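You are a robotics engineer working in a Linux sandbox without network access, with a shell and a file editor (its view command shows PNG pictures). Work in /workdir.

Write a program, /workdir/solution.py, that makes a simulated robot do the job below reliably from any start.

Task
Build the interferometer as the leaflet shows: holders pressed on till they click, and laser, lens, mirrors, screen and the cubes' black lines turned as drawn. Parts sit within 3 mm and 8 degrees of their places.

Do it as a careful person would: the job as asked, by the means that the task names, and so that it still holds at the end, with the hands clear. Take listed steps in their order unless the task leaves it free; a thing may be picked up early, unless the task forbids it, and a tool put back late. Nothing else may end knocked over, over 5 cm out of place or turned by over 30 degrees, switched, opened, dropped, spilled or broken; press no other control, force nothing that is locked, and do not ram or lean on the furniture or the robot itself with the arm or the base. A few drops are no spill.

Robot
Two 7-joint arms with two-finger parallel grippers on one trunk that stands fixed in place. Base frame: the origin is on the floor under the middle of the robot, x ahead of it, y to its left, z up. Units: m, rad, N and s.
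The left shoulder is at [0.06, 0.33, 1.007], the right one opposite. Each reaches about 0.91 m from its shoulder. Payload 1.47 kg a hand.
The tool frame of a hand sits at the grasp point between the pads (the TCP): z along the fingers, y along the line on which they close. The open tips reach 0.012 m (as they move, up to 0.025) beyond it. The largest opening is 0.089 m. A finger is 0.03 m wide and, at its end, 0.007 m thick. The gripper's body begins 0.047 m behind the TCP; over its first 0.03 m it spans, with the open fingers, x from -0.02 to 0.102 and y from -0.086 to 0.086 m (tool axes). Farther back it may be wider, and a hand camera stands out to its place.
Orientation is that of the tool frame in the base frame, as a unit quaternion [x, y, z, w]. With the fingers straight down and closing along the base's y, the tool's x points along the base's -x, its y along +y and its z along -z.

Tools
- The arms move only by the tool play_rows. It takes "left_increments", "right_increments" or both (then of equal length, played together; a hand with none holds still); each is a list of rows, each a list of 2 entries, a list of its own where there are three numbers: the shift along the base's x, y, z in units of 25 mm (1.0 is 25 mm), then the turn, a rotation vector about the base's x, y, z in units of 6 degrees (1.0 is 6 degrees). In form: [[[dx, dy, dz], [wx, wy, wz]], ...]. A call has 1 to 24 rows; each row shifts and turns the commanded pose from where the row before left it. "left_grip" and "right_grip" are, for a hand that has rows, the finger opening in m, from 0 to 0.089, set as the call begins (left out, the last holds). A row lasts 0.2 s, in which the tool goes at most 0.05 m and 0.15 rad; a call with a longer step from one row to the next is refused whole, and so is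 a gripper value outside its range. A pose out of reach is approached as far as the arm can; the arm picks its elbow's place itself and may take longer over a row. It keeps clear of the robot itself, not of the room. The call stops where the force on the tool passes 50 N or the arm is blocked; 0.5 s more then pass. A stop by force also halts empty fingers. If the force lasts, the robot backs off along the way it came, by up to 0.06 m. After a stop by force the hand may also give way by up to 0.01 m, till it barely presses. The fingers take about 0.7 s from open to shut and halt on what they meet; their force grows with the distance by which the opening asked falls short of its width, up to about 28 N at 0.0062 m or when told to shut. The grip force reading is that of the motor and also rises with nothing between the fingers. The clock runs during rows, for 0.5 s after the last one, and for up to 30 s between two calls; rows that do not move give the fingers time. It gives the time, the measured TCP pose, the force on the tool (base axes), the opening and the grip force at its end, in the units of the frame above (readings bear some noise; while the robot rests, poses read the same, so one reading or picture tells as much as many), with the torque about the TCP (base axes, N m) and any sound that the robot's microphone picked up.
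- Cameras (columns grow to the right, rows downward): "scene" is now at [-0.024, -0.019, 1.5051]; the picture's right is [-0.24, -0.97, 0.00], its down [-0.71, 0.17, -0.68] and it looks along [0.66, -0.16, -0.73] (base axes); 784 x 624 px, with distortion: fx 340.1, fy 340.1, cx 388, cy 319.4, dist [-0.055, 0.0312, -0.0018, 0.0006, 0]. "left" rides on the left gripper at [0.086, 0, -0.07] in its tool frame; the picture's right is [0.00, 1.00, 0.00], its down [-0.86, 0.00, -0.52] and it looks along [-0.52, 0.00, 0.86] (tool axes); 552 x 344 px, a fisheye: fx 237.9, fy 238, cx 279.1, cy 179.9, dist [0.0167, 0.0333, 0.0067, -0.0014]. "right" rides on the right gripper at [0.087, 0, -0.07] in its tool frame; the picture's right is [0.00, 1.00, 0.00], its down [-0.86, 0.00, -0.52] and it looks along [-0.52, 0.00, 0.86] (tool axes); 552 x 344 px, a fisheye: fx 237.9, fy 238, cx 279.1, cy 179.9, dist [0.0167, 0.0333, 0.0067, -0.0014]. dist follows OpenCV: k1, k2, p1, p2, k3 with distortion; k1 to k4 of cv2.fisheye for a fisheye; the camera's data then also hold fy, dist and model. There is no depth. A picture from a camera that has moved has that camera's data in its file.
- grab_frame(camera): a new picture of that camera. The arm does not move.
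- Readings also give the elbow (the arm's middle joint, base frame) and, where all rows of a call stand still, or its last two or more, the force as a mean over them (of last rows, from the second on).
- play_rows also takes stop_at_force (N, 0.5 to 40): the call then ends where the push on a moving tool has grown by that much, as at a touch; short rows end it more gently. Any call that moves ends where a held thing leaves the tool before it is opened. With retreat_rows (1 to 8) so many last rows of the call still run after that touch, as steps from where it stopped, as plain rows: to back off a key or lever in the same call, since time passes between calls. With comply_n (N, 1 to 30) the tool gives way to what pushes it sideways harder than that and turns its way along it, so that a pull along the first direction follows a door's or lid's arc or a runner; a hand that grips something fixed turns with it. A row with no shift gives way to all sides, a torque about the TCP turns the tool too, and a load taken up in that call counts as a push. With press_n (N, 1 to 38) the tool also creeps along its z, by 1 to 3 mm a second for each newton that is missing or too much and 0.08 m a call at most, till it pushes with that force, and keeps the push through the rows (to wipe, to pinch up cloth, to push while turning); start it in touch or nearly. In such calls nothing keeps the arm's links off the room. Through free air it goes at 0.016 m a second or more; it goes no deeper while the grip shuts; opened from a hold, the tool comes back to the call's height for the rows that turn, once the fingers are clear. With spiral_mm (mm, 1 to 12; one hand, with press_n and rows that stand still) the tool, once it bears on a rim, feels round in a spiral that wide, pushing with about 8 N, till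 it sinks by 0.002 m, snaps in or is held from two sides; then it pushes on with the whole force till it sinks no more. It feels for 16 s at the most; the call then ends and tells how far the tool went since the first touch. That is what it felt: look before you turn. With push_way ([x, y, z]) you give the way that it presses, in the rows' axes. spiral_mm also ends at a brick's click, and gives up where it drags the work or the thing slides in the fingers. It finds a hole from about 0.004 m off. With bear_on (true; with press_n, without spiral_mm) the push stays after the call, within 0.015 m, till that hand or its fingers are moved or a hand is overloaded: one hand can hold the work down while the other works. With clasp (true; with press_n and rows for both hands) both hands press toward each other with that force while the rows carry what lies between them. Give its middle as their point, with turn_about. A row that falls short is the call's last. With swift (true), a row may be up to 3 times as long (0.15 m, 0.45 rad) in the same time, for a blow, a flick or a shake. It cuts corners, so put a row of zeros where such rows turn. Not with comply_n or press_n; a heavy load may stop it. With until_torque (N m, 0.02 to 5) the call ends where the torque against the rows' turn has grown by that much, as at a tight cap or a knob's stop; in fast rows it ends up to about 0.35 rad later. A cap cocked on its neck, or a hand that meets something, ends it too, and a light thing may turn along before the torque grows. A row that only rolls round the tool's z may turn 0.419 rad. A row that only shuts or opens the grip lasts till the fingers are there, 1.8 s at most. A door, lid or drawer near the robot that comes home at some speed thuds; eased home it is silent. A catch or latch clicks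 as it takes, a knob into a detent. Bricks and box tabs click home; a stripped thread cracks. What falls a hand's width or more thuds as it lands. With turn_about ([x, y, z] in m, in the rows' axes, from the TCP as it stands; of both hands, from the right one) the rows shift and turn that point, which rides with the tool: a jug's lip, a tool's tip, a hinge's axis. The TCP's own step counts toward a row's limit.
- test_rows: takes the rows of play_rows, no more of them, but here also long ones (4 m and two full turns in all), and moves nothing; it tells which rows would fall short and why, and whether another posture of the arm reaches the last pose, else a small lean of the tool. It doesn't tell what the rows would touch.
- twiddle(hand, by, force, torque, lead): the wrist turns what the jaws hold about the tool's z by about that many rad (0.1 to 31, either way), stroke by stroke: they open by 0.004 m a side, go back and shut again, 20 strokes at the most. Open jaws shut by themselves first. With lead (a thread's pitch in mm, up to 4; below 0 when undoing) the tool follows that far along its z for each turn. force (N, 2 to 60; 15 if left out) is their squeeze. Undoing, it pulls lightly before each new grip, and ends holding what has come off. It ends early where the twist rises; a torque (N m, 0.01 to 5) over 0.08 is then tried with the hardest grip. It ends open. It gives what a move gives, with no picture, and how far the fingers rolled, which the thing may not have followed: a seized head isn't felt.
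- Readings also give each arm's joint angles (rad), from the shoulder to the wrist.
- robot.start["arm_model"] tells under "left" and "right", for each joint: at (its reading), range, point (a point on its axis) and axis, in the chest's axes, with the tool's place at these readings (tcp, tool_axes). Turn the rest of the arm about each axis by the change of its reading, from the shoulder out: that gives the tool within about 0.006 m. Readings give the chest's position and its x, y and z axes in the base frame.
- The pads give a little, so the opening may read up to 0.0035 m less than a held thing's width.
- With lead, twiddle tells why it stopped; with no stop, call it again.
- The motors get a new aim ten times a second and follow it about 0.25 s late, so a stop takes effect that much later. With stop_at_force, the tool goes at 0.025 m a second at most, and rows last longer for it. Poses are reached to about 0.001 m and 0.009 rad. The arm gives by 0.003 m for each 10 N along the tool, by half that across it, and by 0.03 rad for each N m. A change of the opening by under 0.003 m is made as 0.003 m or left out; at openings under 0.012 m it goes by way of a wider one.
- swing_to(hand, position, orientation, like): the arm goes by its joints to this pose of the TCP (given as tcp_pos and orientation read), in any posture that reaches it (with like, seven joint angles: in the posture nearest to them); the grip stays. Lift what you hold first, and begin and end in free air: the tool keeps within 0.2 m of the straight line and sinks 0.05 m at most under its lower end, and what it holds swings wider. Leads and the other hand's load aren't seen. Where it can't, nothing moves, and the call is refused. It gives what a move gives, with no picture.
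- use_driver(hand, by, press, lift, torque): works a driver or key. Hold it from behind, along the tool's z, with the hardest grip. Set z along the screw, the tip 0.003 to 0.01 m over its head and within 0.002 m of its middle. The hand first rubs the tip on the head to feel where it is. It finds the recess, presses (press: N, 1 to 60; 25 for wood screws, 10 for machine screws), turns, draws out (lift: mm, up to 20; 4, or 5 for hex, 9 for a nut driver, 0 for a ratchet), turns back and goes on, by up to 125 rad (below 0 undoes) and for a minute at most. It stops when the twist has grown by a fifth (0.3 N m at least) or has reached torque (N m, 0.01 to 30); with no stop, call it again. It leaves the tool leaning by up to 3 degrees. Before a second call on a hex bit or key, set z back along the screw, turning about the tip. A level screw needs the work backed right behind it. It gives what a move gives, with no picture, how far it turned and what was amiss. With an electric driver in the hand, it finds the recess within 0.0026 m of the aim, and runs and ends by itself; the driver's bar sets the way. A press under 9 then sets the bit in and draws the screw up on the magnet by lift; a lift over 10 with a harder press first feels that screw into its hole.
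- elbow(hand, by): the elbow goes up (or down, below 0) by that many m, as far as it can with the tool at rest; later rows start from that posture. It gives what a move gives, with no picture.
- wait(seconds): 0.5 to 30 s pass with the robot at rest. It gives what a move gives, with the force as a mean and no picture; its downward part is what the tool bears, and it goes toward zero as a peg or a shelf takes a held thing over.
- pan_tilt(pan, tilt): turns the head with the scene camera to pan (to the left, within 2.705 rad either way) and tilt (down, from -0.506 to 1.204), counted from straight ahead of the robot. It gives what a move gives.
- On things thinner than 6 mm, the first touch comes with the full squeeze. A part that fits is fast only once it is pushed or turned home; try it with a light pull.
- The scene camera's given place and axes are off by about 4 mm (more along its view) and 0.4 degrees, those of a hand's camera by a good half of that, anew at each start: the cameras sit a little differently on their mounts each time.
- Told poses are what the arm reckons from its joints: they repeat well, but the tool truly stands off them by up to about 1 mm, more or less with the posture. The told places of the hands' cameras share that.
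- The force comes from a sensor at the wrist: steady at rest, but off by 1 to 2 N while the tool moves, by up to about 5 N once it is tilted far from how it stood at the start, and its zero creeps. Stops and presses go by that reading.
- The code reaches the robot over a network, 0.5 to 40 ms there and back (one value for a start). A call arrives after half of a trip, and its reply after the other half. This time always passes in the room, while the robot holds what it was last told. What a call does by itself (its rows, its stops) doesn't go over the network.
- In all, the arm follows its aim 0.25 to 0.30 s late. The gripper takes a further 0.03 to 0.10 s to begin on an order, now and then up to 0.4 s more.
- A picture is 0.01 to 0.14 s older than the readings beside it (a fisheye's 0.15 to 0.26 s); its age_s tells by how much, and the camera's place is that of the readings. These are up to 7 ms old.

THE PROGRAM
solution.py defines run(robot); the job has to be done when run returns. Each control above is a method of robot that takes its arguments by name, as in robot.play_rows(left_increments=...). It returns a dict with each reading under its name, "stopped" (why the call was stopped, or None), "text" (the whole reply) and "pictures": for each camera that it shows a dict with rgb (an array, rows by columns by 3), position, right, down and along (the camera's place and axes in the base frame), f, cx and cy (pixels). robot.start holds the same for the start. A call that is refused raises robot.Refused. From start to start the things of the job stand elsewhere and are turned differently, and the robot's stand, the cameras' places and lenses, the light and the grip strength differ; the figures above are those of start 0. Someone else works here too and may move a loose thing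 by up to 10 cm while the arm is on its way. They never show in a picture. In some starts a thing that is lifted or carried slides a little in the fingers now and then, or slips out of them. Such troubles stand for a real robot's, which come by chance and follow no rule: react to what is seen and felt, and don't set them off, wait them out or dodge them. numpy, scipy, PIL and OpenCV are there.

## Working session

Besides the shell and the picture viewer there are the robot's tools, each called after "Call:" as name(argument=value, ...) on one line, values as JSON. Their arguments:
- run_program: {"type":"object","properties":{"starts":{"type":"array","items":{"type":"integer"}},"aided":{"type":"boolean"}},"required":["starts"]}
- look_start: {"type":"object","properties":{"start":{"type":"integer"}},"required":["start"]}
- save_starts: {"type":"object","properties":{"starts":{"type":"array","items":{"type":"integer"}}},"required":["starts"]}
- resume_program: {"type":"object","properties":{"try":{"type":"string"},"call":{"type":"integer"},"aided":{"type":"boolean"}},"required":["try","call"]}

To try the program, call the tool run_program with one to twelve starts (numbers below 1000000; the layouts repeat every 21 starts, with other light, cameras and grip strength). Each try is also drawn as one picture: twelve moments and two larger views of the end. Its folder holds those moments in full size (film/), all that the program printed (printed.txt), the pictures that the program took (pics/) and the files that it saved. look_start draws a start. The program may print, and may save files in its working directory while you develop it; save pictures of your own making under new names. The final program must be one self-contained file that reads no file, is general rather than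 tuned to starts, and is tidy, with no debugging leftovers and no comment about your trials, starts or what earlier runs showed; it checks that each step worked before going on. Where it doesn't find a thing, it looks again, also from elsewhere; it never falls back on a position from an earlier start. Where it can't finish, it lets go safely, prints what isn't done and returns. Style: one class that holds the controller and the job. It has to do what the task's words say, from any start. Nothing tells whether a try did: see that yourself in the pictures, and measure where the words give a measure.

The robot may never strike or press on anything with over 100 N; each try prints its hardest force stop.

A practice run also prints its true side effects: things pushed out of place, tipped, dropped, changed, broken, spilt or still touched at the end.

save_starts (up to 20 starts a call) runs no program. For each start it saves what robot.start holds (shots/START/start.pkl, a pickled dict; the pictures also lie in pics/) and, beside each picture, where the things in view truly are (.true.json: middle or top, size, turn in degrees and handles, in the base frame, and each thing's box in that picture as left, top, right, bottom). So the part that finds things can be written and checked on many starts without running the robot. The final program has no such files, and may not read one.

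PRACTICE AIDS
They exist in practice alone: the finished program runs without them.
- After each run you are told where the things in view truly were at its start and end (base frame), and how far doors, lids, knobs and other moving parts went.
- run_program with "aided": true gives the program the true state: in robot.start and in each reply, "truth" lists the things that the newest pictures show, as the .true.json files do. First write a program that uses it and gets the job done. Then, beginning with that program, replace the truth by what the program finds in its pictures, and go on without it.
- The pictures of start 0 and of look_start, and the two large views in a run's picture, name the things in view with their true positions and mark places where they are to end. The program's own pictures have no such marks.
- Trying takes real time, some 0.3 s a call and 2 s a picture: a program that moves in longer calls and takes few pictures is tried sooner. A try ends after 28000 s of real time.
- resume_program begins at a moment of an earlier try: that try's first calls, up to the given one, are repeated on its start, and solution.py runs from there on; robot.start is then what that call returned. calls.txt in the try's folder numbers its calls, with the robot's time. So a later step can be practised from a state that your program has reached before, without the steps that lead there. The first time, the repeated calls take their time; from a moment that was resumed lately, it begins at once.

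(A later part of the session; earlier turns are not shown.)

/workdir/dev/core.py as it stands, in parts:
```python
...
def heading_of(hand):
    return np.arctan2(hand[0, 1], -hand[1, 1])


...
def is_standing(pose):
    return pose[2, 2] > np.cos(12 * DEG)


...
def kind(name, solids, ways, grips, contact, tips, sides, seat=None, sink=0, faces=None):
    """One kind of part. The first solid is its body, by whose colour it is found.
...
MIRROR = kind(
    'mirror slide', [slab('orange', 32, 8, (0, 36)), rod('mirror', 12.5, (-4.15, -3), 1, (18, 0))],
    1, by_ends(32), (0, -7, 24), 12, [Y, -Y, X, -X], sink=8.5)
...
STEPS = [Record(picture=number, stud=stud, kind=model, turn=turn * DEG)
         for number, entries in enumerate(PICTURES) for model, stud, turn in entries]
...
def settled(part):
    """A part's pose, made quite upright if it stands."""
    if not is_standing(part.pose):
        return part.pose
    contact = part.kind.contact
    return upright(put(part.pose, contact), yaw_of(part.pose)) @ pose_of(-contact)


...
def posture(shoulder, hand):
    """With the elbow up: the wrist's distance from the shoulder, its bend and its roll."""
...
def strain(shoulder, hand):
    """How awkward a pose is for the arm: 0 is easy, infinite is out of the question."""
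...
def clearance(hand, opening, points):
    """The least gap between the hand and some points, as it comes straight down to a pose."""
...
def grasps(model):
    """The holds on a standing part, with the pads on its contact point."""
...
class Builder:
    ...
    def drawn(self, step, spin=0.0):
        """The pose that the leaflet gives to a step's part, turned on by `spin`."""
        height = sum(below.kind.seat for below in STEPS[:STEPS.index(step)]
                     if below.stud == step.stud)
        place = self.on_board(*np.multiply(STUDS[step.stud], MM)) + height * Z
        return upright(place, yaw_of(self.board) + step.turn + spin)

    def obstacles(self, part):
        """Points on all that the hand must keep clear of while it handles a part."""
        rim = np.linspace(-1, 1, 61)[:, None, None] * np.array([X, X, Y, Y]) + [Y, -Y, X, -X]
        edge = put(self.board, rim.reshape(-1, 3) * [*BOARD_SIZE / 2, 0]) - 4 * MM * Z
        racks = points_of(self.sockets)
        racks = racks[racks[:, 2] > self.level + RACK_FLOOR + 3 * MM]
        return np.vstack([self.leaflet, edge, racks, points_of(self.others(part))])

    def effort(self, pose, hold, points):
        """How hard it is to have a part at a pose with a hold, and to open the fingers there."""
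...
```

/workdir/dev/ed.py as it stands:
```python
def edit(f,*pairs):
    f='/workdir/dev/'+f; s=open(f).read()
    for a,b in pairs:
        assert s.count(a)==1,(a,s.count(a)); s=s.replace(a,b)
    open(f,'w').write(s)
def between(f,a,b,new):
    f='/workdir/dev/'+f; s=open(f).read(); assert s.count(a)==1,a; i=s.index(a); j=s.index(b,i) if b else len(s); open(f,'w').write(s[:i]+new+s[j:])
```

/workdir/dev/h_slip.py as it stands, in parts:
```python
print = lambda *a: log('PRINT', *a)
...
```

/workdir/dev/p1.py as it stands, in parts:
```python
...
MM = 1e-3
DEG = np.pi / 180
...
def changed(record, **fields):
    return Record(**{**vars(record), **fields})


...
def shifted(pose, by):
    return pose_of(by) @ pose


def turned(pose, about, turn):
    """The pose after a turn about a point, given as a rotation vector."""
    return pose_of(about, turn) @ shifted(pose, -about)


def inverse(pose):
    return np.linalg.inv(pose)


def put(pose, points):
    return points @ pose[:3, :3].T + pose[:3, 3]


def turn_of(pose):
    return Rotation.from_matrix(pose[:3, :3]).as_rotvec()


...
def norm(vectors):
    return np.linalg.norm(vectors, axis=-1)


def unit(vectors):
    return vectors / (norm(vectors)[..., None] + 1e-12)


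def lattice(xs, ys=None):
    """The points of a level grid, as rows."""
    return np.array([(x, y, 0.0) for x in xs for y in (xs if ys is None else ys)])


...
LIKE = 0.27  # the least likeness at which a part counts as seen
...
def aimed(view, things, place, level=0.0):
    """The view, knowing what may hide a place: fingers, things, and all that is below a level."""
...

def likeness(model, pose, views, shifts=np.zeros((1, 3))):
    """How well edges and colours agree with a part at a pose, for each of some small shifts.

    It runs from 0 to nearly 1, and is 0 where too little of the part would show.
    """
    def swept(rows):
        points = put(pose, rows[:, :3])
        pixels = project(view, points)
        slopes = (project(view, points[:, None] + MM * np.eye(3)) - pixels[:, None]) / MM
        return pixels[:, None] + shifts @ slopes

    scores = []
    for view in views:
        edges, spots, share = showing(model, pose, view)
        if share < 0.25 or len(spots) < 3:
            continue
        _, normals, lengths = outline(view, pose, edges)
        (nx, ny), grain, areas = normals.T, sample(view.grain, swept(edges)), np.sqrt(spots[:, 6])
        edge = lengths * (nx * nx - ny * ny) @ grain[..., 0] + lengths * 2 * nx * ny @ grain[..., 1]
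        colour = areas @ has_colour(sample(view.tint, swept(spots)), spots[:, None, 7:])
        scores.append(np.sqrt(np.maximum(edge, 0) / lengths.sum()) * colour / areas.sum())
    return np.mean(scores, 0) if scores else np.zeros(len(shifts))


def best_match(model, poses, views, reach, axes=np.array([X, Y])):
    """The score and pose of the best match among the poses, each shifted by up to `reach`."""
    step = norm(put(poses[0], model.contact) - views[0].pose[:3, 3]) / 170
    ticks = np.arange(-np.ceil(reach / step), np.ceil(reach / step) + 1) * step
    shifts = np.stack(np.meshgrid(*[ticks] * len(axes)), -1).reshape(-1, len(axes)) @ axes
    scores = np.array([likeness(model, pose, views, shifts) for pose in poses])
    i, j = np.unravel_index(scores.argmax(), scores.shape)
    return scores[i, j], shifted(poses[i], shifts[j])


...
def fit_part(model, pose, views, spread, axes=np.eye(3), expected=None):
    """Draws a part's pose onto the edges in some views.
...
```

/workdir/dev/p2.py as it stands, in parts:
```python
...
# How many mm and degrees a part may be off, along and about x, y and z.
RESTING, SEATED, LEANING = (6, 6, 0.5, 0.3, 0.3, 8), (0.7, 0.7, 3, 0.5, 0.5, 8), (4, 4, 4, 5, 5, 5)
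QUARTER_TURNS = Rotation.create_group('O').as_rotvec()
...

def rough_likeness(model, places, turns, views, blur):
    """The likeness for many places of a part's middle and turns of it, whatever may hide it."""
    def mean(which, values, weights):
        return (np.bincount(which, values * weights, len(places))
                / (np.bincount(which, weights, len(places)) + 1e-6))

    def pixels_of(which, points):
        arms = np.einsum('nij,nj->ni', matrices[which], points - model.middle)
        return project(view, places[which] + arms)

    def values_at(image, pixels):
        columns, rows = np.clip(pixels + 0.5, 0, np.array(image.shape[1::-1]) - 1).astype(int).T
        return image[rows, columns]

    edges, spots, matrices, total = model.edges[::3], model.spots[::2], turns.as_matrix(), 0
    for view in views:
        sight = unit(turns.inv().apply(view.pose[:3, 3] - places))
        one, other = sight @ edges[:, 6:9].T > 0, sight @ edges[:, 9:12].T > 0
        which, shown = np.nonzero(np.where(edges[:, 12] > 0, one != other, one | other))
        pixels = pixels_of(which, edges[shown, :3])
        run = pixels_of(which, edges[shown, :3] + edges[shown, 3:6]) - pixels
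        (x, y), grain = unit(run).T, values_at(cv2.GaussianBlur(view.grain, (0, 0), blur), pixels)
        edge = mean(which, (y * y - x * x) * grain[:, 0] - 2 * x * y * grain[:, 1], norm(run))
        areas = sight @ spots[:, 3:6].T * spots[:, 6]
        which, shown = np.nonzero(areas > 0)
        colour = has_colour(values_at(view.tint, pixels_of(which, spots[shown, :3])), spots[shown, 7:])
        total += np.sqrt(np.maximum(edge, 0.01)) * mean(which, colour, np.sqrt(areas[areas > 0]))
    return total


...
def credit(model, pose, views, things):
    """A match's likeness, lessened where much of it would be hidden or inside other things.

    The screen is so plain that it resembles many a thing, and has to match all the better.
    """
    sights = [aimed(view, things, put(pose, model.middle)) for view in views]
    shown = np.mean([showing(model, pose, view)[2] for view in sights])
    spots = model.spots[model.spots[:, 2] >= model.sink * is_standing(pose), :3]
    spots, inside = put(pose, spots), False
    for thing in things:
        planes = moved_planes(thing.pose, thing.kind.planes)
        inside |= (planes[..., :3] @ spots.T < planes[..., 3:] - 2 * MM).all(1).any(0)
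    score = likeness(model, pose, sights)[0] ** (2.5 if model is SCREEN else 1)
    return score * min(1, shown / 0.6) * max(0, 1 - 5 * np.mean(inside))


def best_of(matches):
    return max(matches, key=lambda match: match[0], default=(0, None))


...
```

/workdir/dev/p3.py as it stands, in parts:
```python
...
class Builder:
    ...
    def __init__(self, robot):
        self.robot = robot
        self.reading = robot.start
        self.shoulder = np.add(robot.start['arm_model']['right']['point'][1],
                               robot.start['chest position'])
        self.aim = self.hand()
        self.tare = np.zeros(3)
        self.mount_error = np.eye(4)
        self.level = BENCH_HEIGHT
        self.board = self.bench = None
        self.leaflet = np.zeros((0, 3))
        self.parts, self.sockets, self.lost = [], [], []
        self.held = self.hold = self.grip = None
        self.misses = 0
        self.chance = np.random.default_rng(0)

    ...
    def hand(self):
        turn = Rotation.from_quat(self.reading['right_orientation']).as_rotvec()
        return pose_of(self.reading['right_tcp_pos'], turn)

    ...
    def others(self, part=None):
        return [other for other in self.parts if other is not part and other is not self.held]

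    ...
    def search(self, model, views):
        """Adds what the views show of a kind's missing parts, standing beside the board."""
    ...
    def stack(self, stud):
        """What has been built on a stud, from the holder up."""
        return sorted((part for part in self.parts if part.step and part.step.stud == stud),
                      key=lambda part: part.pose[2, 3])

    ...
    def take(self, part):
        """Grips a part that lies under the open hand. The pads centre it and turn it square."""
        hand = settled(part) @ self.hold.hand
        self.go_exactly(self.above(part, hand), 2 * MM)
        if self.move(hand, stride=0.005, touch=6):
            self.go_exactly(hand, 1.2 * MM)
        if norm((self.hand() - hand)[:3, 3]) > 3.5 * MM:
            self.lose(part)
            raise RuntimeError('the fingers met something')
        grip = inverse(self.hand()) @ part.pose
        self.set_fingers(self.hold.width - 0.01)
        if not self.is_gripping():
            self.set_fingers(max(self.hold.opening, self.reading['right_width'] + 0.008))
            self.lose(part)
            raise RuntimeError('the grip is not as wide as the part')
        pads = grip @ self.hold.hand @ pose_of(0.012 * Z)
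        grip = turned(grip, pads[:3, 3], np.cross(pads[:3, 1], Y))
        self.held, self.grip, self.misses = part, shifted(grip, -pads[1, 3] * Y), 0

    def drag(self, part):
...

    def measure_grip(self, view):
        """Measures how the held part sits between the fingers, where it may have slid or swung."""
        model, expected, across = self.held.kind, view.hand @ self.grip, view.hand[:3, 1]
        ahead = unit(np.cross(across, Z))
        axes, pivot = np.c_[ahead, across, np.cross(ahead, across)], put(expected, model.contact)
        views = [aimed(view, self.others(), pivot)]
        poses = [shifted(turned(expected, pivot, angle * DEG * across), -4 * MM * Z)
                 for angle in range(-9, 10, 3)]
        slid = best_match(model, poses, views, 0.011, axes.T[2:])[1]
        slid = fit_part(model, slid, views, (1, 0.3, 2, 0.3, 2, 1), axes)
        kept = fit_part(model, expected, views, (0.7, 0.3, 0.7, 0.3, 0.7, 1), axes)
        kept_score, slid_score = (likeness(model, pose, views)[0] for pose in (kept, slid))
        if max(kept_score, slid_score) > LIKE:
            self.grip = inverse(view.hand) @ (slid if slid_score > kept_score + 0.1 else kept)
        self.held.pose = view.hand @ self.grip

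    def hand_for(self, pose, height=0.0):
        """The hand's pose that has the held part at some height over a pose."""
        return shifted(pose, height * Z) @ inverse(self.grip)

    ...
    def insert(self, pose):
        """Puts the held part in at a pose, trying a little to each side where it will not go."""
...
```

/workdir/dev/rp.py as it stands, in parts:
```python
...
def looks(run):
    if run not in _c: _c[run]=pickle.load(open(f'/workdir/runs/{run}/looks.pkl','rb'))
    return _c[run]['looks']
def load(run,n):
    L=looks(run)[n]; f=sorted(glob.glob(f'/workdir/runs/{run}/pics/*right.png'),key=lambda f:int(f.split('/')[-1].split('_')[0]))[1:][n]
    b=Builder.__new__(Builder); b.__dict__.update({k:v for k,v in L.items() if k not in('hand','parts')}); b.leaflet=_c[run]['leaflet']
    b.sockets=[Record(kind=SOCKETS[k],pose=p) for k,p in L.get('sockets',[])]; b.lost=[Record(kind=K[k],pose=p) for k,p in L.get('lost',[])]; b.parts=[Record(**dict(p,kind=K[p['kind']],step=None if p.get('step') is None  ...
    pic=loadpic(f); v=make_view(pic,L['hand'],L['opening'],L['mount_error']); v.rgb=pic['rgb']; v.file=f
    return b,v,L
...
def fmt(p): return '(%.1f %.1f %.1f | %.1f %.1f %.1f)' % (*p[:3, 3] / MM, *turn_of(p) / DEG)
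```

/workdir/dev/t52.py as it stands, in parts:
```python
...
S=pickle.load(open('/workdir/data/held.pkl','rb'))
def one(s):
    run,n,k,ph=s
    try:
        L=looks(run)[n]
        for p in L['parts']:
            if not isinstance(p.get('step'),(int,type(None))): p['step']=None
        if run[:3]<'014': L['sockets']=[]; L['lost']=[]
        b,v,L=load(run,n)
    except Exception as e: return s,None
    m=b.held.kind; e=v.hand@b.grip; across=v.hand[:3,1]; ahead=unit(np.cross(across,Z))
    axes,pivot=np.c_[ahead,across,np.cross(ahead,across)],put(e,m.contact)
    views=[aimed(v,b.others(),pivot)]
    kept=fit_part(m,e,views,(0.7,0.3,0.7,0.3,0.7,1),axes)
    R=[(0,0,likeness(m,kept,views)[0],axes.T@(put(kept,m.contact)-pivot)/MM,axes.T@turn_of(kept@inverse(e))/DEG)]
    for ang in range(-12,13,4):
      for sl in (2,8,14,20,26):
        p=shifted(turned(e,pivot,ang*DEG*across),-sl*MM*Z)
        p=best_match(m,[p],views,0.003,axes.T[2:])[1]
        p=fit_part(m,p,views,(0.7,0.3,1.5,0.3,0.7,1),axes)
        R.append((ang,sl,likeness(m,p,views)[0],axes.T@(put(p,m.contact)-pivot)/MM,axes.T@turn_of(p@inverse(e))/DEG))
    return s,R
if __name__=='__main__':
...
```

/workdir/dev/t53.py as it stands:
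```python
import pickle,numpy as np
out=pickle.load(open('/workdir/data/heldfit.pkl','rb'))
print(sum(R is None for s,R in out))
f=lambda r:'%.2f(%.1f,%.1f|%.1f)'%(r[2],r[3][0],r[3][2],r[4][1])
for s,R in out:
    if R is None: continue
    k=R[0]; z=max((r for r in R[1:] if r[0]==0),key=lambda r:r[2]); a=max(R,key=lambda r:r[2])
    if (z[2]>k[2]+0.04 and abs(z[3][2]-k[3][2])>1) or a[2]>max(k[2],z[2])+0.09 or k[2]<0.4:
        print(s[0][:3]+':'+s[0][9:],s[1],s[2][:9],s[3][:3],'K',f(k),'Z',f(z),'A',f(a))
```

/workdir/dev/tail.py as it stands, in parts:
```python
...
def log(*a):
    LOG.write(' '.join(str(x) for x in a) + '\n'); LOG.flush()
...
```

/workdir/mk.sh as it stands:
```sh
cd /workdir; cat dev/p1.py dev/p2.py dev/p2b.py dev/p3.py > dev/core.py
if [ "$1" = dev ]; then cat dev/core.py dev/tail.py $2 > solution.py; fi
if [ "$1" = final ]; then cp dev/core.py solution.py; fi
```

View /workdir/v/a.png

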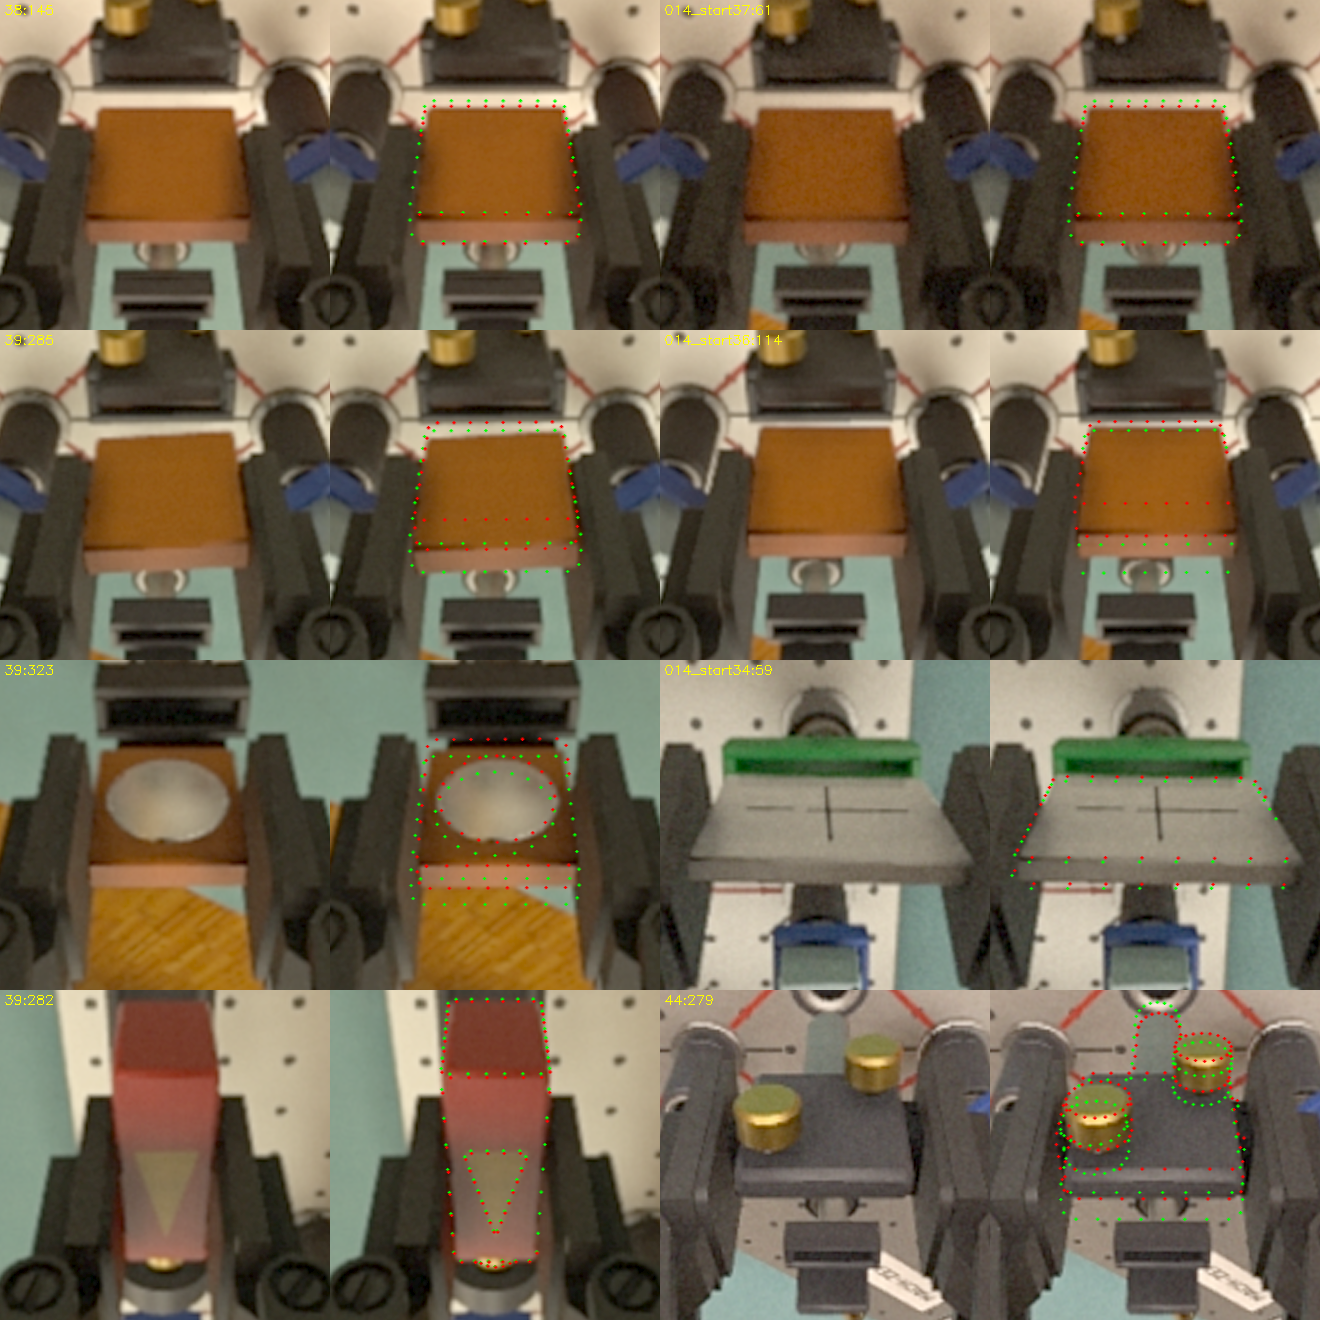

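```bash
cd /workdir && export OMP_NUM_THREADS=1 OPENBLAS_NUM_THREADS=1 && python3 - <<'EOF'
import sys; sys.path.insert(0,'dev')
from ed import *
edit('p1.py',("def likeness(model, pose, views, shifts=np.zeros((1, 3))):","def likeness(model, pose, views, shifts=np.zeros((1, 3)), colour_weight=1.0):"),
("        scores.append(np.sqrt(np.maximum(edge, 0) / lengths.sum()) * colour / areas.sum())",
"        scores.append(np.sqrt(np.maximum(edge, 0) / lengths.sum())\n                      * (colour / areas.sum()) ** colour_weight)"))
s=open('dev/t52.py').read()
a=s.index("    kept=fit_part"); b=s.index("    return s,R")
s=s[:a]+'''    y=put(b.grip,m.edges[:,:3])[:,1]
    m=changed(m,edges=m.edges[np.abs(np.abs(y)-b.hold.width/2)>1.2*MM])
    like=lambda p,**k: likeness(m,p,views,colour_weight=W,**k)
    kept=fit_part(m,e,views,(0.7,0.3,0.7,0.3,0.7,1),axes)
    R=[(0,0,like(kept)[0],axes.T@(put(kept,m.contact)-pivot)/MM,axes.T@turn_of(kept@inverse(e))/DEG)]
    sh=np.arange(-3,3.1,.5)[:,None]*MM*Z
    for ang in range(-12,13,4):
      for sl in (2,8,14,20,26,32):
        p=shifted(turned(e,pivot,ang*DEG*across),-sl*MM*Z)
        p=shifted(p,sh[like(p,shifts=sh).argmax()])
        p=fit_part(m,p,views,(0.7,0.3,0.7,0.3,0.7,1),axes)
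        R.append((ang,sl,like(p)[0],axes.T@(put(p,m.contact)-pivot)/MM,axes.T@turn_of(p@inverse(e))/DEG))
'''+s[b:]
s=s.replace("def one(s):","W=float(sys.argv[1])\ndef one(s):")
open('dev/t52.py','w').write(s)
EOF
sh mk.sh; python3 dev/t52.py 0.25; python3 dev/t53.py
```

```text
77
014:21 57 mirror sl car K 0.60(0.8,-0.2|-1.4) Z 0.68(-0.1,-5.9|0.2) A 0.73(0.7,-3.0|11.2)
014:30 16 holder car K 0.65(0.7,-0.5|0.0) Z 0.70(0.1,1.1|-0.0) A 0.71(0.2,-1.8|7.1)
014:30 22 holder car K 0.65(-1.3,0.3|-0.4) Z 0.73(0.1,-1.8|1.1) A 0.73(0.1,-1.8|1.1)
014:30 27 laser cra car K 0.53(-0.1,-0.0|0.1) Z 0.66(0.3,-2.6|0.7) A 0.81(-0.8,-9.0|-12.5)
014:33 16 holder car K 0.64(-0.3,0.5|-0.1) Z 0.68(0.6,-1.4|0.7) A 0.68(0.6,-1.4|0.7)
014:33 27 laser cra car K 0.67(0.0,-0.2|0.1) Z 0.66(-0.1,0.7|0.1) A 0.79(0.5,-6.8|-7.8)
014:34 19 holder car K 0.62(-0.2,0.2|0.2) Z 0.69(0.3,-1.6|-0.5) A 0.69(0.3,-1.6|-0.5)
014:34 35 screen cl car K 0.69(-0.2,-0.5|-0.1) Z 0.74(0.3,-2.1|0.1) A 0.74(0.3,-2.1|0.1)
014:34 50 beam spli car K 0.27(0.0,-0.1|0.2) Z 0.76(-0.1,-4.4|-0.4) A 0.76(-0.1,-4.4|-0.4)
014:35 53 cube tabl car K 0.51(0.0,0.1|0.2) Z 0.71(-0.2,-2.0|-0.6) A 0.74(-0.1,-1.9|-2.0)
014:36 44 holder set K 0.49(-0.1,-0.7|-0.3) Z 0.67(-0.6,-2.5|0.0) A 0.70(-0.7,-5.7|8.0)
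014:36 73 holder set K 0.61(-0.3,-0.4|-0.0) Z 0.63(0.4,-0.8|-0.1) A 0.73(-0.0,-2.9|11.8)
014:36 79 holder car K 0.66(1.0,-0.3|0.5) Z 0.70(0.1,1.1|0.1) A 0.70(0.1,1.1|0.1)
014:36 114 mirror sl car K 0.59(-0.6,-1.0|-1.1) Z 0.73(0.2,-4.1|-0.3) A 0.78(-0.7,-5.3|8.9)
014:36 117 mirror sl car K 0.64(-0.5,0.3|0.7) Z 0.64(-0.5,0.3|0.7) A 0.79(0.1,-1.2|3.7)
014:37 14 holder car K 0.63(0.6,-0.3|-0.7) Z 0.63(0.5,-0.2|-0.6) A 0.72(-0.3,-0.6|5.1)
014:37 35 cube tabl car K 0.70(0.9,0.2|-0.4) Z 0.80(0.2,-7.0|0.6) A 0.85(0.2,-4.0|-4.1)
014:37 52 beam spli car K 0.35(-0.1,-0.2|-0.2) Z 0.76(0.1,-4.5|0.5) A 0.76(0.1,-4.5|0.5)
014:37 61 mirror sl car K 0.60(1.0,0.0|-1.4) Z 0.71(0.7,-5.2|-1.2) A 0.77(0.1,-2.3|11.8)
014:37 64 mirror sl car K 0.61(0.4,0.4|0.2) Z 0.72(-0.7,-0.6|0.9) A 0.77(-0.3,0.3|-3.1)
016:38 21 holder car K 0.64(0.8,-0.8|0.2) Z 0.68(-0.2,0.9|0.0) A 0.69(0.0,1.2|-2.2)
016:38 145 mirror sl car K 0.54(1.0,0.1|-1.3) Z 0.67(0.8,-5.5|-1.0) A 0.74(0.2,-2.3|12.0)
016:39 26 holder car K 0.68(-0.6,0.4|-0.4) Z 0.72(0.8,-1.6|0.6) A 0.72(0.8,-1.6|0.6)
016:39 285 mirror sl car K 0.54(0.3,0.0|-0.5) Z 0.63(1.0,-5.9|-1.1) A 0.70(-0.0,-5.0|-4.0)
016:39 323 mirror sl car K 0.43(1.0,1.1|-0.1) Z 0.70(0.8,-4.1|0.1) A 0.74(0.6,-4.4|4.3)
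016:40 18 holder car K 0.64(0.7,-0.6|0.4) Z 0.69(-0.3,1.1|-0.3) A 0.71(-0.2,-1.6|4.9)
016:40 199 laser set K 0.26(0.2,0.5|-0.3) Z 0.28(-0.2,1.2|-0.3) A 0.28(-0.2,1.2|-0.3)
016:40 226 mirror sl set K 0.37(0.2,0.3|0.0) Z 0.40(-0.2,-1.5|-0.2) A 0.41(0.1,-2.6|7.6)
016:40 232 mirror sl set K 0.70(-0.1,0.3|0.1) Z 0.75(-0.4,0.6|0.4) A 0.86(-0.8,0.9|-7.5)
016:42 380 mirror sl set K 0.75(0.4,0.4|-0.2) Z 0.74(0.2,0.5|0.0) A 0.84(0.2,0.6|-4.2)
016:42 420 mirror sl set K 0.71(0.0,-0.2|-0.6) Z 0.79(-0.2,1.3|-0.2) A 0.79(-0.2,1.3|-0.2)
016:43 16 holder car K 0.65(0.4,-0.2|0.1) Z 0.71(0.1,1.7|-0.2) A 0.71(-0.0,-1.6|7.5)
016:43 18 holder car K 0.65(0.8,-1.0|-0.5) Z 0.71(-0.4,1.4|-0.6) A 0.74(0.5,1.4|-3.5)
016:44 222 laser cra set K 0.00(0.0,0.0|0.0) Z 0.00(0.0,-4.8|0.0) A 0.00(0.0,0.0|0.0)
016:44 228 laser cra car K 0.59(0.3,0.6|0.8) Z 0.72(-0.1,-2.9|-0.0) A 0.72(-0.1,-2.9|-0.0)
016:44 231 cube tabl car K 0.75(-0.8,-0.5|-0.5) Z 0.78(-0.3,-2.4|-0.4) A 0.88(-0.1,-2.8|-8.1)
016:44 279 kinematic car K 0.43(0.8,0.0|0.5) Z 0.53(0.1,-4.3|-0.6) A 0.60(0.6,-2.7|-4.6)
016:45 14 holder car K 0.63(0.2,-0.6|-0.3) Z 0.69(-0.1,1.3|-0.1) A 0.71(-0.3,-0.9|4.5)
016:45 172 cube tabl car K 0.83(0.0,-0.3|0.0) Z 0.89(0.1,-1.4|-0.1) A 0.89(0.1,-1.4|-0.1)
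016:46 12 holder car K 0.00(-0.5,-0.2|-0.1) Z 0.47(0.2,-34.1|0.3) A 0.60(-0.3,-34.9|-12.2)
016:46 16 holder car K 0.19(-0.4,-0.2|-0.0) Z 0.63(-0.2,-21.2|0.9) A 0.63(-0.2,-21.2|0.9)
016:46 20 holder car K 0.62(0.9,-0.6|-0.5) Z 0.69(0.2,1.0|0.1) A 0.69(0.2,1.0|0.1)
016:46 172 laser cra set K 0.45(-0.2,0.4|0.3) Z 0.52(0.2,-6.5|0.0) A 0.57(0.6,-4.6|-7.8)
016:46 219 mirror sl car K 0.75(0.0,0.1|-0.2) Z 0.80(1.2,-4.5|0.3) A 0.80(1.2,-4.5|0.3)
```

```bash
cd /workdir && export OMP_NUM_THREADS=1 OPENBLAS_NUM_THREADS=1 && python3 - <<'EOF'
import sys; sys.path.insert(0,'dev')
from ed import *
edit('p1.py',("def best_match(model, poses, views, reach, axes=np.array([X, Y])):","def best_match(model, poses, views, reach):"),
("""    ticks = np.arange(-np.ceil(reach / step), np.ceil(reach / step) + 1) * step
    shifts = np.stack(np.meshgrid(*[ticks] * len(axes)), -1).reshape(-1, len(axes)) @ axes
""","""    shifts = lattice(np.arange(-np.ceil(reach / step), np.ceil(reach / step) + 1) * step)
"""))
edit('p2.py',("def rough_likeness(",'''def locate_held(model, taken, width, view):
    """The pose of a part that may have slid down or swung from where it was taken between the pads.

    It goes by the edges clear of the pads, and little by colour, as the faces glare so close up.
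    """
    def merit(pose):
        slide = abs(put(pose, model.contact)[2] - pivot[2])
        doubt = min(slide, 3 * MM) * 25 + slide * 2 + norm(turn_of(pose @ inverse(taken)))
        return likeness(model, pose, [view], colour_weight=0.25)[0] - doubt

    pivot, across, poses = put(taken, model.contact), view.hand[:3, 1], []
    aside = np.abs(put(inverse(view.hand) @ taken, model.edges[:, :3])[:, 1])
    model = changed(model, edges=model.edges[np.abs(aside - width / 2) > 1.2 * MM])
    ahead, shifts = unit(np.cross(across, Z)), np.arange(-2, 2, 0.5)[:, None] * MM * Z
    for slide, angle, _ in lattice(np.arange(0, 37, 4) * MM, np.array([0, -5, 5]) * DEG):
        pose = shifted(turned(taken, pivot, angle * across), -slide * Z)
        shift = shifts[likeness(model, pose, [view], shifts, 0.25).argmax()] * (slide > 0)
        poses.append(fit_part(model, shifted(pose, shift), [view], (0.7, 0.3, 0.7, 0.3, 1.3, 1),
                              np.c_[ahead, across, np.cross(ahead, across)],
                              shifted(taken, shift - slide * Z)))
    pose = max(poses, key=merit)
    return pose if merit(pose) > LIKE else taken


def rough_likeness('''))
between('p3.py','    def measure_grip(self, view):','    def hand_for(','''    def measure_grip(self, view):
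        """Measures how the held part sits between the fingers."""
        model, taken = self.held.kind, view.hand @ self.first_grip
        view = aimed(view, self.others(), put(taken, model.contact))
        self.held.pose = locate_held(model, taken, self.hold.width, view)
        self.grip = inverse(view.hand) @ self.held.pose

''')
edit('p3.py',("self.held = self.hold = self.grip = None","self.held = self.hold = self.grip = self.first_grip = None"),
("        self.held, self.grip, self.misses = part, shifted(grip, -pads[1, 3] * Y), 0\n","        self.grip = self.first_grip = shifted(grip, -pads[1, 3] * Y)\n        self.held, self.misses = part, 0\n"))
s=open('dev/t52.py').read()
a=s.index("    y=put(b.grip"); b=s.index("    return s,R")
s=s[:a]+'''    b.first_grip=b.grip; t=time.process_time(); b.measure_grip(v); p=b.held.pose
    R=(time.process_time()-t,axes.T@(put(p,m.contact)-pivot)/MM,axes.T@turn_of(p@inverse(e))/DEG,axes.T@(p-e)[:3,3]/MM)
'''+s[b:]
s=s.replace("W=float(sys.argv[1])\n","")
s+='''    out=[(s,R) for s,R in out if R is not None]; print('cpu',np.mean([R[0] for s,R in out]))
    for s,R in out:
        if abs(R[1][2])>1.5 or abs(R[2][1])>1.8 or abs(R[3][0])>1.5: print(s[0][:3]+':'+s[0][9:],s[1],s[2][:9],s[3][:3],'(%.1f,%.1f|%.1f) foot %.1f'%(R[1][0],R[1][2],R[2][1],R[3][0]))
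'''
open('dev/t52.py','w').write(s)
EOF
sh mk.sh; python3 dev/t52.py
```

```text
cpu 0.17981181294642848
014:21 39 kinematic car (0.7,0.4|-1.8) foot 2.3
014:21 42 kinematic car (-0.3,0.5|2.0) foot -2.1
014:21 57 mirror sl car (0.6,0.1|-2.2) foot 1.5
014:26 12 holder car (0.0,-0.6|-1.8) foot 0.8
014:26 16 holder car (0.4,-0.6|-2.1) foot 1.3
014:30 22 holder car (0.4,-2.1|1.6) foot -0.3
014:30 27 laser cra car (-1.0,-5.6|-1.5) foot 0.3
014:30 39 kinematic car (0.9,-0.2|-0.9) foot 1.7
014:30 57 mirror sl car (0.1,0.2|-1.9) foot 0.9
014:30 60 mirror sl car (1.0,0.5|-2.2) foot 1.9
014:33 14 holder car (0.5,-0.5|2.6) foot -0.7
014:33 27 laser cra car (0.8,-5.5|-0.3) foot 1.0
014:34 17 holder car (-0.4,-0.2|2.1) foot -1.4
014:34 19 holder car (0.5,-2.1|-0.4) foot 0.7
014:34 27 holder car (-0.1,0.0|3.7) foot -1.7
014:34 44 kinematic car (1.2,0.4|-1.4) foot 2.5
014:34 47 kinematic car (0.4,-0.2|-1.5) foot 1.8
014:34 50 beam spli car (-0.6,-3.6|-0.6) foot -0.4
014:34 59 screen car (0.0,-2.4|0.9) foot -0.5
014:34 65 mirror sl set (0.4,0.1|-2.1) foot 1.3
014:34 71 mirror sl car (-0.2,-0.3|-1.8) foot 0.6
014:35 12 holder car (-0.2,-0.2|3.2) foot -1.6
014:35 16 holder car (0.3,-0.5|2.0) foot -0.5
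014:35 56 kinematic car (0.7,0.0|-1.5) foot 2.0
014:35 59 kinematic car (1.1,-0.0|-1.5) foot 2.4
014:35 81 mirror sl car (0.3,0.1|-2.2) foot 1.2
014:36 10 holder car (0.7,-2.1|0.2) foot 0.6
014:36 29 holder car (0.1,-1.8|4.9) foot -2.0
014:36 44 holder set (-0.6,-2.5|0.1) foot -0.6
014:36 96 kinematic car (1.6,-3.0|-1.8) foot 3.3
014:36 114 mirror sl car (0.1,-4.0|-0.4) foot 0.3
014:36 117 mirror sl car (-0.9,0.1|2.5) foot -1.9
014:37 12 holder car (0.5,0.1|2.1) foot -0.4
014:37 14 holder car (-0.7,0.1|4.3) foot -2.6
014:37 18 holder car (0.5,-0.1|2.2) foot -0.5
014:37 35 cube tabl car (-1.3,-0.5|0.5) foot -1.8
014:37 43 kinematic car (1.1,-0.3|-1.7) foot 2.7
014:37 52 beam spli car (0.1,-4.6|0.7) foot -0.1
014:37 61 mirror sl car (0.9,0.3|-2.1) foot 1.8
014:37 64 mirror sl car (0.0,-0.2|-2.1) foot 0.9
016:38 10 holder car (0.7,-2.1|0.2) foot 0.6
016:38 21 holder car (0.3,-0.7|1.8) foot -0.5
016:38 125 kinematic car (0.7,0.2|-3.0) foot 3.5
016:38 145 mirror sl car (0.6,-5.9|0.6) foot 0.4
016:39 22 holder car (1.2,-1.9|1.8) foot 0.4
016:39 26 holder car (0.1,0.4|2.3) foot -0.9
016:39 233 lens post car (-0.5,-0.5|1.4) foot -2.0
016:39 236 cube tabl car (0.4,0.2|-1.5) foot 1.7
016:39 253 kinematic car (0.7,0.2|-3.1) foot 3.5
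016:39 285 mirror sl car (-1.0,-0.3|2.9) foot -2.2
016:39 323 mirror sl car (-0.0,-3.7|2.4) foot -1.0
016:40 18 holder car (0.7,0.6|2.6) foot -0.5
016:40 162 kinematic car (1.3,0.1|-1.5) foot 2.6
016:43 172 cube tabl car (0.6,-1.9|-0.3) foot 0.9
016:43 178 kinematic car (0.8,-0.4|-0.8) foot 1.5
016:43 181 kinematic car (1.0,0.2|-2.7) foot 3.4
016:44 228 laser cra car (0.7,-3.1|-1.3) foot 1.9
016:44 276 kinematic car (1.0,-0.0|-0.9) foot 1.8
016:44 279 kinematic car (-0.5,-0.9|-2.9) foot 2.2
016:45 14 holder car (0.6,-0.8|2.0) foot -0.3
016:45 22 holder car (0.6,-2.5|1.8) foot -0.2
016:45 172 cube tabl car (0.1,-1.7|-0.3) foot 0.4
016:45 178 kinematic car (0.7,0.1|-1.5) foot 2.1
016:46 10 holder car (0.0,-0.1|-2.6) foot 1.1
016:46 12 holder car (0.5,-37.7|-0.1) foot 0.6
016:46 16 holder car (0.1,-23.5|0.3) foot -0.1
016:46 172 laser cra set (0.0,-6.6|-0.3) foot 0.1
016:46 178 laser cra car (0.3,0.5|-1.4) foot 1.5
016:46 181 cube tabl car (0.0,0.2|-1.8) foot 1.7
016:46 210 laser set (-1.4,-0.0|2.1) foot -2.1
```

```bash
cd /workdir && export OMP_NUM_THREADS=1 OPENBLAS_NUM_THREADS=1 && python3 - <<'EOF'
import sys; sys.path.insert(0,'dev')
from ed import *
between('p2.py','def locate_held(','def rough_likeness(','''def locate_held(model, taken, width, view, caution):
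    """The pose of a part between the pads: as it was taken, unless it has clearly slid or swung.

    It goes by the edges clear of the pads, and little by colour, as the faces glare so close up.
    """
    pivot, across, matches = put(taken, model.contact), view.hand[:3, 1], [(LIKE, taken)]
    aside = np.abs(put(inverse(view.hand) @ taken, model.edges[:, :3])[:, 1])
    model = changed(model, edges=model.edges[np.abs(aside - width / 2) > 1.2 * MM])
    ahead, shifts = unit(np.cross(across, Z)), np.arange(-2, 2, 0.5)[:, None] * MM * Z
    for slide, swing, _ in lattice(np.arange(0, 37, 4) * MM, np.arange(-16, 17, 4) * DEG):
        pose = shifted(turned(taken, pivot, swing * across), -slide * Z)
        if slide or swing:
            pose = shifted(pose, shifts[likeness(model, pose, [view], shifts, 0.25).argmax()])
        pose = fit_part(model, pose, [view], GRIPPED, np.c_[ahead, across, np.cross(ahead, across)])
        doubt = caution * (0.08 * bool(slide or swing) + 2 * slide + 1.2 * abs(swing))
        matches.append((likeness(model, pose, [view], colour_weight=0.25)[0] - doubt, pose))
    return best_of(matches)[1]


''')
edit('p2.py',("RESTING, SEATED, LEANING = (6, 6, 0.5, 0.3, 0.3, 8), (0.7, 0.7, 3, 0.5, 0.5, 8), (4, 4, 4, 5, 5, 5)",
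"RESTING, SEATED = (6, 6, 0.5, 0.3, 0.3, 8), (0.7, 0.7, 3, 0.5, 0.5, 8)\nLEANING, GRIPPED = (4, 4, 4, 5, 5, 5), (0.7, 0.3, 0.7, 0.3, 0.7, 1)"),
("""    spots = model.spots[model.spots[:, 2] >= model.sink * is_standing(pose), :3]
    spots, inside = put(pose, spots), False
""","""    spots = model.spots[model.spots[:, 2] >= model.sink * is_standing(pose)]
    core, inside = put(pose, spots[:, :3] - 2 * MM * spots[:, 3:6]), False
"""),
("(planes[..., :3] @ spots.T < planes[..., 3:] - 2 * MM)","(planes[..., :3] @ core.T < planes[..., 3:])"))
edit('p3.py',("locate_held(model, taken, self.hold.width, view)","locate_held(model, taken, self.hold.width, view, 0.3 if self.misses else 1)"))
EOF
sh mk.sh; sed -i 's/b.first_grip=b.grip;/b.first_grip=b.grip; b.misses=0;/' dev/t52.py; python3 dev/t52.py
```

```text
cpu 0.5434102659494044
014:21 39 kinematic car (0.7,0.2|-1.5) foot 2.0
014:21 42 kinematic car (-0.3,0.5|1.4) foot -1.6
014:30 22 holder car (0.4,-2.0|1.1) foot -0.1
014:30 27 laser cra car (-1.1,-5.5|-0.6) foot -0.6
014:30 60 mirror sl car (1.2,0.2|-1.5) foot 1.8
014:34 44 kinematic car (1.2,0.2|-1.1) foot 2.1
014:34 50 beam spli car (-0.1,-4.4|-0.4) foot 0.0
014:35 53 cube tabl car (-0.1,-1.9|-2.0) foot 1.7
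014:35 56 kinematic car (0.6,-0.1|-1.2) foot 1.7
014:35 59 kinematic car (1.1,-0.2|-1.1) foot 2.2
014:36 44 holder set (-0.6,-2.5|0.0) foot -0.5
014:36 96 kinematic car (1.4,-3.0|-1.0) foot 2.3
014:36 114 mirror sl car (0.2,-4.1|-0.3) foot 0.3
014:37 35 cube tabl car (1.0,-9.4|0.2) foot 0.8
014:37 43 kinematic car (1.1,-0.4|-1.1) foot 2.0
014:37 52 beam spli car (0.1,-4.5|0.5) foot -0.1
014:37 61 mirror sl car (0.7,-5.2|-1.2) foot 1.2
016:38 145 mirror sl car (0.8,-5.5|-1.0) foot 1.3
016:39 233 lens post car (-0.7,-0.5|0.8) foot -1.7
016:39 285 mirror sl car (1.2,-6.2|-1.1) foot 1.6
016:39 323 mirror sl car (0.0,-3.3|-0.0) foot 0.0
016:40 162 kinematic car (1.2,-0.1|-0.9) foot 2.0
016:44 228 laser cra car (-0.1,-2.9|-0.0) foot -0.1
016:44 276 kinematic car (1.0,-0.1|-0.7) foot 1.6
016:44 279 kinematic car (0.1,-4.3|-0.6) foot 0.7
016:45 178 kinematic car (0.6,0.1|-1.1) foot 1.5
016:46 12 holder car (0.1,-37.1|-0.3) foot 0.2
016:46 16 holder car (-0.2,-21.2|0.9) foot -0.6
016:46 210 laser set (-1.4,-0.1|1.1) foot -1.8
```

```bash
cd /workdir && export OMP_NUM_THREADS=1 OPENBLAS_NUM_THREADS=1 && cat > dev/t54.py <<'EOF'
import sys; sys.path.insert(0,'/workdir/dev')
from rp import *
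import core
run='016_start45'; n=len(looks(run))-1
b,v,L=load(run,n)
part=b.lost[0]; print(part.kind.name,fmt(part.pose)); step=STEPS[-1]; pts=b.obstacles(part); start=settled(part)
for h in grasps(MIRROR):
    lean=np.degrees(np.arccos(-h.hand[2,2]))
    if round(lean)%10: continue
    g=b.drawn(step); hand=g@h.hand
    own=(norm((pts-g[:3,3])[:,:2])<0.033)&(pts[:,2]<g[2,3]+0.032)
    print('%.0f %.0f op%.0f'%(np.degrees(heading_of(start@h.hand)),lean,h.opening/MM),'pick %.1f'%b.effort(start,h,pts),np.round(posture(b.shoulder,start@h.hand),2),'put %.1f'%b.effort(g,h,pts),'strain %.1f'%strain(b.shoulder,hand),'own %.1f other %.1f'%(clearance(hand,h.width,pts[own])/MM,clearance(hand,h.opening,pts[~own])/MM))
EOF
python3 dev/t54.py
```

```text
mirror slide (640.7 -504.6 745.1 | 0.1 0.0 -84.4)
6 0 op46 pick 0.0 [0.52 0.82 0.39] put inf strain 0.6 own 0.7 other 21.6
6 0 op39 pick 0.0 [0.52 0.82 0.39] put inf strain 0.6 own 0.7 other 24.0
-174 0 op46 pick 0.8 [ 0.52  0.82 -2.75] put inf strain 0.1 own 0.7 other 21.6
-174 0 op39 pick 0.8 [ 0.52  0.82 -2.75] put inf strain 0.1 own 0.7 other 24.0
6 10 op46 pick 0.0 [0.48 0.55 0.52] put inf strain 0.6 own 0.7 other 21.1
6 10 op39 pick 0.0 [0.48 0.55 0.52] put inf strain 0.6 own 0.7 other 23.4
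-174 10 op46 pick inf [ 0.57  1.11 -2.81] put inf strain 0.1 own 0.7 other 23.4
-174 10 op39 pick inf [ 0.57  1.11 -2.81] put inf strain 0.1 own 0.7 other 25.4
6 20 op46 pick 1.7 [0.45 0.32 0.82] put inf strain 1.4 own 0.7 other 19.4
6 20 op39 pick 1.7 [0.45 0.32 0.82] put inf strain 1.4 own 0.7 other 21.0
-174 20 op46 pick inf [ 0.61  1.43 -2.83] put inf strain 0.1 own 0.7 other 24.3
-174 20 op39 pick inf [ 0.61  1.43 -2.83] put inf strain 0.1 own 0.7 other 26.6
6 30 op46 pick 2.8 [0.46 0.23 1.82] put inf strain inf own 3.3 other 16.4
6 30 op39 pick 2.8 [0.46 0.23 1.82] put inf strain inf own 3.3 other 18.1
-174 30 op46 pick inf [ 0.66  1.89 -2.81] put inf strain 0.2 own 0.6 other 25.6
-174 30 op39 pick inf [ 0.66  1.89 -2.81] put inf strain 0.2 own 0.6 other 27.6
6 40 op46 pick inf [ 0.46 -0.25  2.43] put inf strain inf own 7.1 other 12.9
6 40 op39 pick inf [ 0.46 -0.25  2.43] put inf strain inf own 7.1 other 14.9
-174 40 op46 pick inf [ 0.7   2.03 -2.81] put inf strain 0.3 own 0.6 other 28.2
-174 40 op39 pick inf [ 0.7   2.03 -2.81] put inf strain 0.3 own 0.6 other 30.3
```

```bash
cd /workdir && grep -n -B9 -m2 "not as wide" runs/016_start40/log.txt | cut -c1-170 | head -12;  grep -n -B7 -m1 "not as wide" runs/016_start44/log.txt | cut -c1-170; grep -B6 -m1 "not where" runs/016_start46/log.txt | cut -c1-150; grep -B6 -m1 "not where" runs/016_start39/log.txt | cut -c1-150
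```

```text
967-  #541 look 178
968-    board (0.1 0.1 0.2 | -0.0 0.0 0.0)
969-    locate laser 0.70 (-0.1 0.4 1.3 | 0.0 -0.4 -0.1)
970-    plan lean 5 width 59.5 cost 37.9 STOPOVER w60 [611 -584 749] up [0.0 -1.0 0.0]
971-- take
972-  #542 t999 2 [472.3 -365.1 799.0] e [1.7 -1.5 0.1] F [0.1 -0.8 -0.2] M [0.13 0.03 0.02] w73.7  Q [-1 5 -3 144 -5 26 -135]   
973-  #543 t1002 9 [472.0 -364.9 762.5] e [-0.0 0.1 -36.2] F [0.0 -0.8 -0.1] M [0.14 0.01 0.02] w73.7 T Q [-2 11 -3 145 -6 19 -135]   
974-  #544 t1003 3 [472.1 -364.9 762.8] e [0.4 0.0 0.1] F [0.3 -1.0 0.5] M [0.17 0.01 0.02] w62.1  Q [-2 11 -3 145 -6 19 -135]   
975-  #545 t1005 3 [472.2 -364.9 762.8] e [0.5 0.0 0.1] F [0.1 -0.9 -0.1] M [0.15 0.02 0.02] w74.0  Q [-2 11 -3 145 -6 19 -135]   
976:!! ['laser@laser', 'take'] the grip is not as wide as the part
977:PRINT the laser for the laser: the grip is not as wide as the part
2156-    locate mirror slide 0.67 (0.2 0.6 0.0 | -0.0 0.0 0.0)
2157-    locate mirror slide 0.43 (1.0 -9.2 -0.1 | -0.0 0.0 11.8)
2158-    plan lean 0 width 32.0 cost 1.1 
2159-- take
2160-  #1249 t2365 10 [542.7 -728.4 773.8] e [0.3 -0.8 -42.3] F [-1.2 0.4 0.6] M [-0.01 -0.18 0.00] w45.6 T Q [-55 45 20 87 -18 51 -15]   
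2161-  #1250 t2366 3 [542.8 -728.3 774.0] e [-0.1 0.0 0.2] F [-1.1 0.5 0.9] M [-0.03 -0.18 0.01] w36.0  Q [-55 45 20 87 -18 51 -15]   
2162-  #1251 t2368 3 [542.8 -728.4 774.0] e [-0.1 -0.1 0.2] F [-1.3 0.4 0.6] M [-0.02 -0.19 0.01] w46.0  Q [-55 45 20 87 -18 51 -15]   
2163:!! ['mirror slide@near mirror', 'take'] the grip is not as wide as the part
    anyhow 0.59 at [688 81 754] up [0.00 1.00 0.03]
    found 0.59 at [688 81 754] up [0.00 1.00 0.03]
  #193 t383 24 [706.1 91.6 815.5] e [75.3 69.5 -75.0] F [0.1 0.1 -0.1] M [-0.01 0.03 0.03] w0.0  Q [24 62 17 54 -14 48 -8]   
  #194 t385 3 [705.9 91.7 815.3] e [-0.6 1.2 1.4] F [0.1 0.2 -0.2] M [-0.01 0.02 0.02] w0.0  Q [24 62 17 54 -14 48 -8]   
  #195 look 35
    locate laser cradle 0.00 (-2.0 0.0 1.8 | 0.0 3.3 0.1)
!! ['laser cradle@laser', 'approach'] it is not where it was
    anyhow 0.64 at [648 -434 762] up [-0.00 -0.00 1.00]
    found 0.64 at [648 -434 762] up [-0.00 -0.00 1.00]
  #165 t359 23 [647.4 -434.0 825.9] e [-3.9 -26.8 -38.6] F [-0.4 -0.2 0.2] M [0.04 -0.05 0.00] w38.5  Q [-12 33 2 95 -1 52 36]   
  #166 look 40
    board (0.1 -0.1 0.5 | 0.1 -0.0 0.0)
    locate holder 0.00 (3.1 11.6 0.1 | -0.0 -0.0 -0.0)
!! ['holder@laser', 'approach'] it is not where it was
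```

```bash
cd /workdir && python3 - <<'EOF'
import re,glob,collections,numpy as np
D=collections.defaultdict(list)
for f in glob.glob('runs/01[456]*/log.txt'):
    L=open(f).read().split('\n'); kind=w=None; ph=''; ws=[]
    for l in L:
        if l.startswith(('==','- ','!!')):
            if ph=='take' and ws:
                c=[x for x in ws if x<ws[0]-3]
                if c: D[(kind,w)].append(c[0])
            ws=[]; ph=l[2:] if l[0]=='-' else ''
            if l.startswith('=='): kind=l[3:].split('@')[0]
        elif 'plan lean' in l: w=float(l.split()[4])
        elif ph=='take' and ' w' in l: ws.append(float(re.search(r' w(\d+\.\d)',l)[1]))
for k,v in sorted(D.items()): print(k,len(v),'%.1f %.1f %.1f'%(min(v),np.median(v),max(v)))
EOF
```

```text
('beam splitter cube', 25.0) 28 24.8 24.8 25.3
('cube table', 33.0) 36 32.3 32.7 34.4
('holder', 25.0) 129 24.3 25.2 25.7
('holder', 43.3) 1 42.7 42.7 42.7
('kinematic mount', 33.0) 2 33.3 33.3 33.3
('kinematic mount', 40.0) 28 39.4 39.6 40.0
('laser', 18.0) 9 17.9 18.0 18.1
('laser', 25.1) 1 24.8 24.8 24.8
('laser', 59.5) 13 59.8 60.4 62.1
('laser cradle', 12.6) 1 12.8 12.8 12.8
('laser cradle', 26.0) 3 25.5 25.6 25.7
('laser cradle', 57.0) 1 56.7 56.7 56.7
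('laser cradle', 58.0) 19 57.5 57.6 60.5
('lens post', 12.6) 1 12.5 12.5 12.5
('lens post', 33.5) 17 32.3 32.8 32.9
('mirror slide', 32.0) 64 31.8 32.0 36.0
('mirror slide', 36.0) 3 36.0 36.0 36.0
('screen', 50.0) 8 49.9 50.0 50.0
('screen clip', 58.0) 20 57.5 57.6 58.1
('screen clip', 60.5) 1 59.8 59.8 59.8
```

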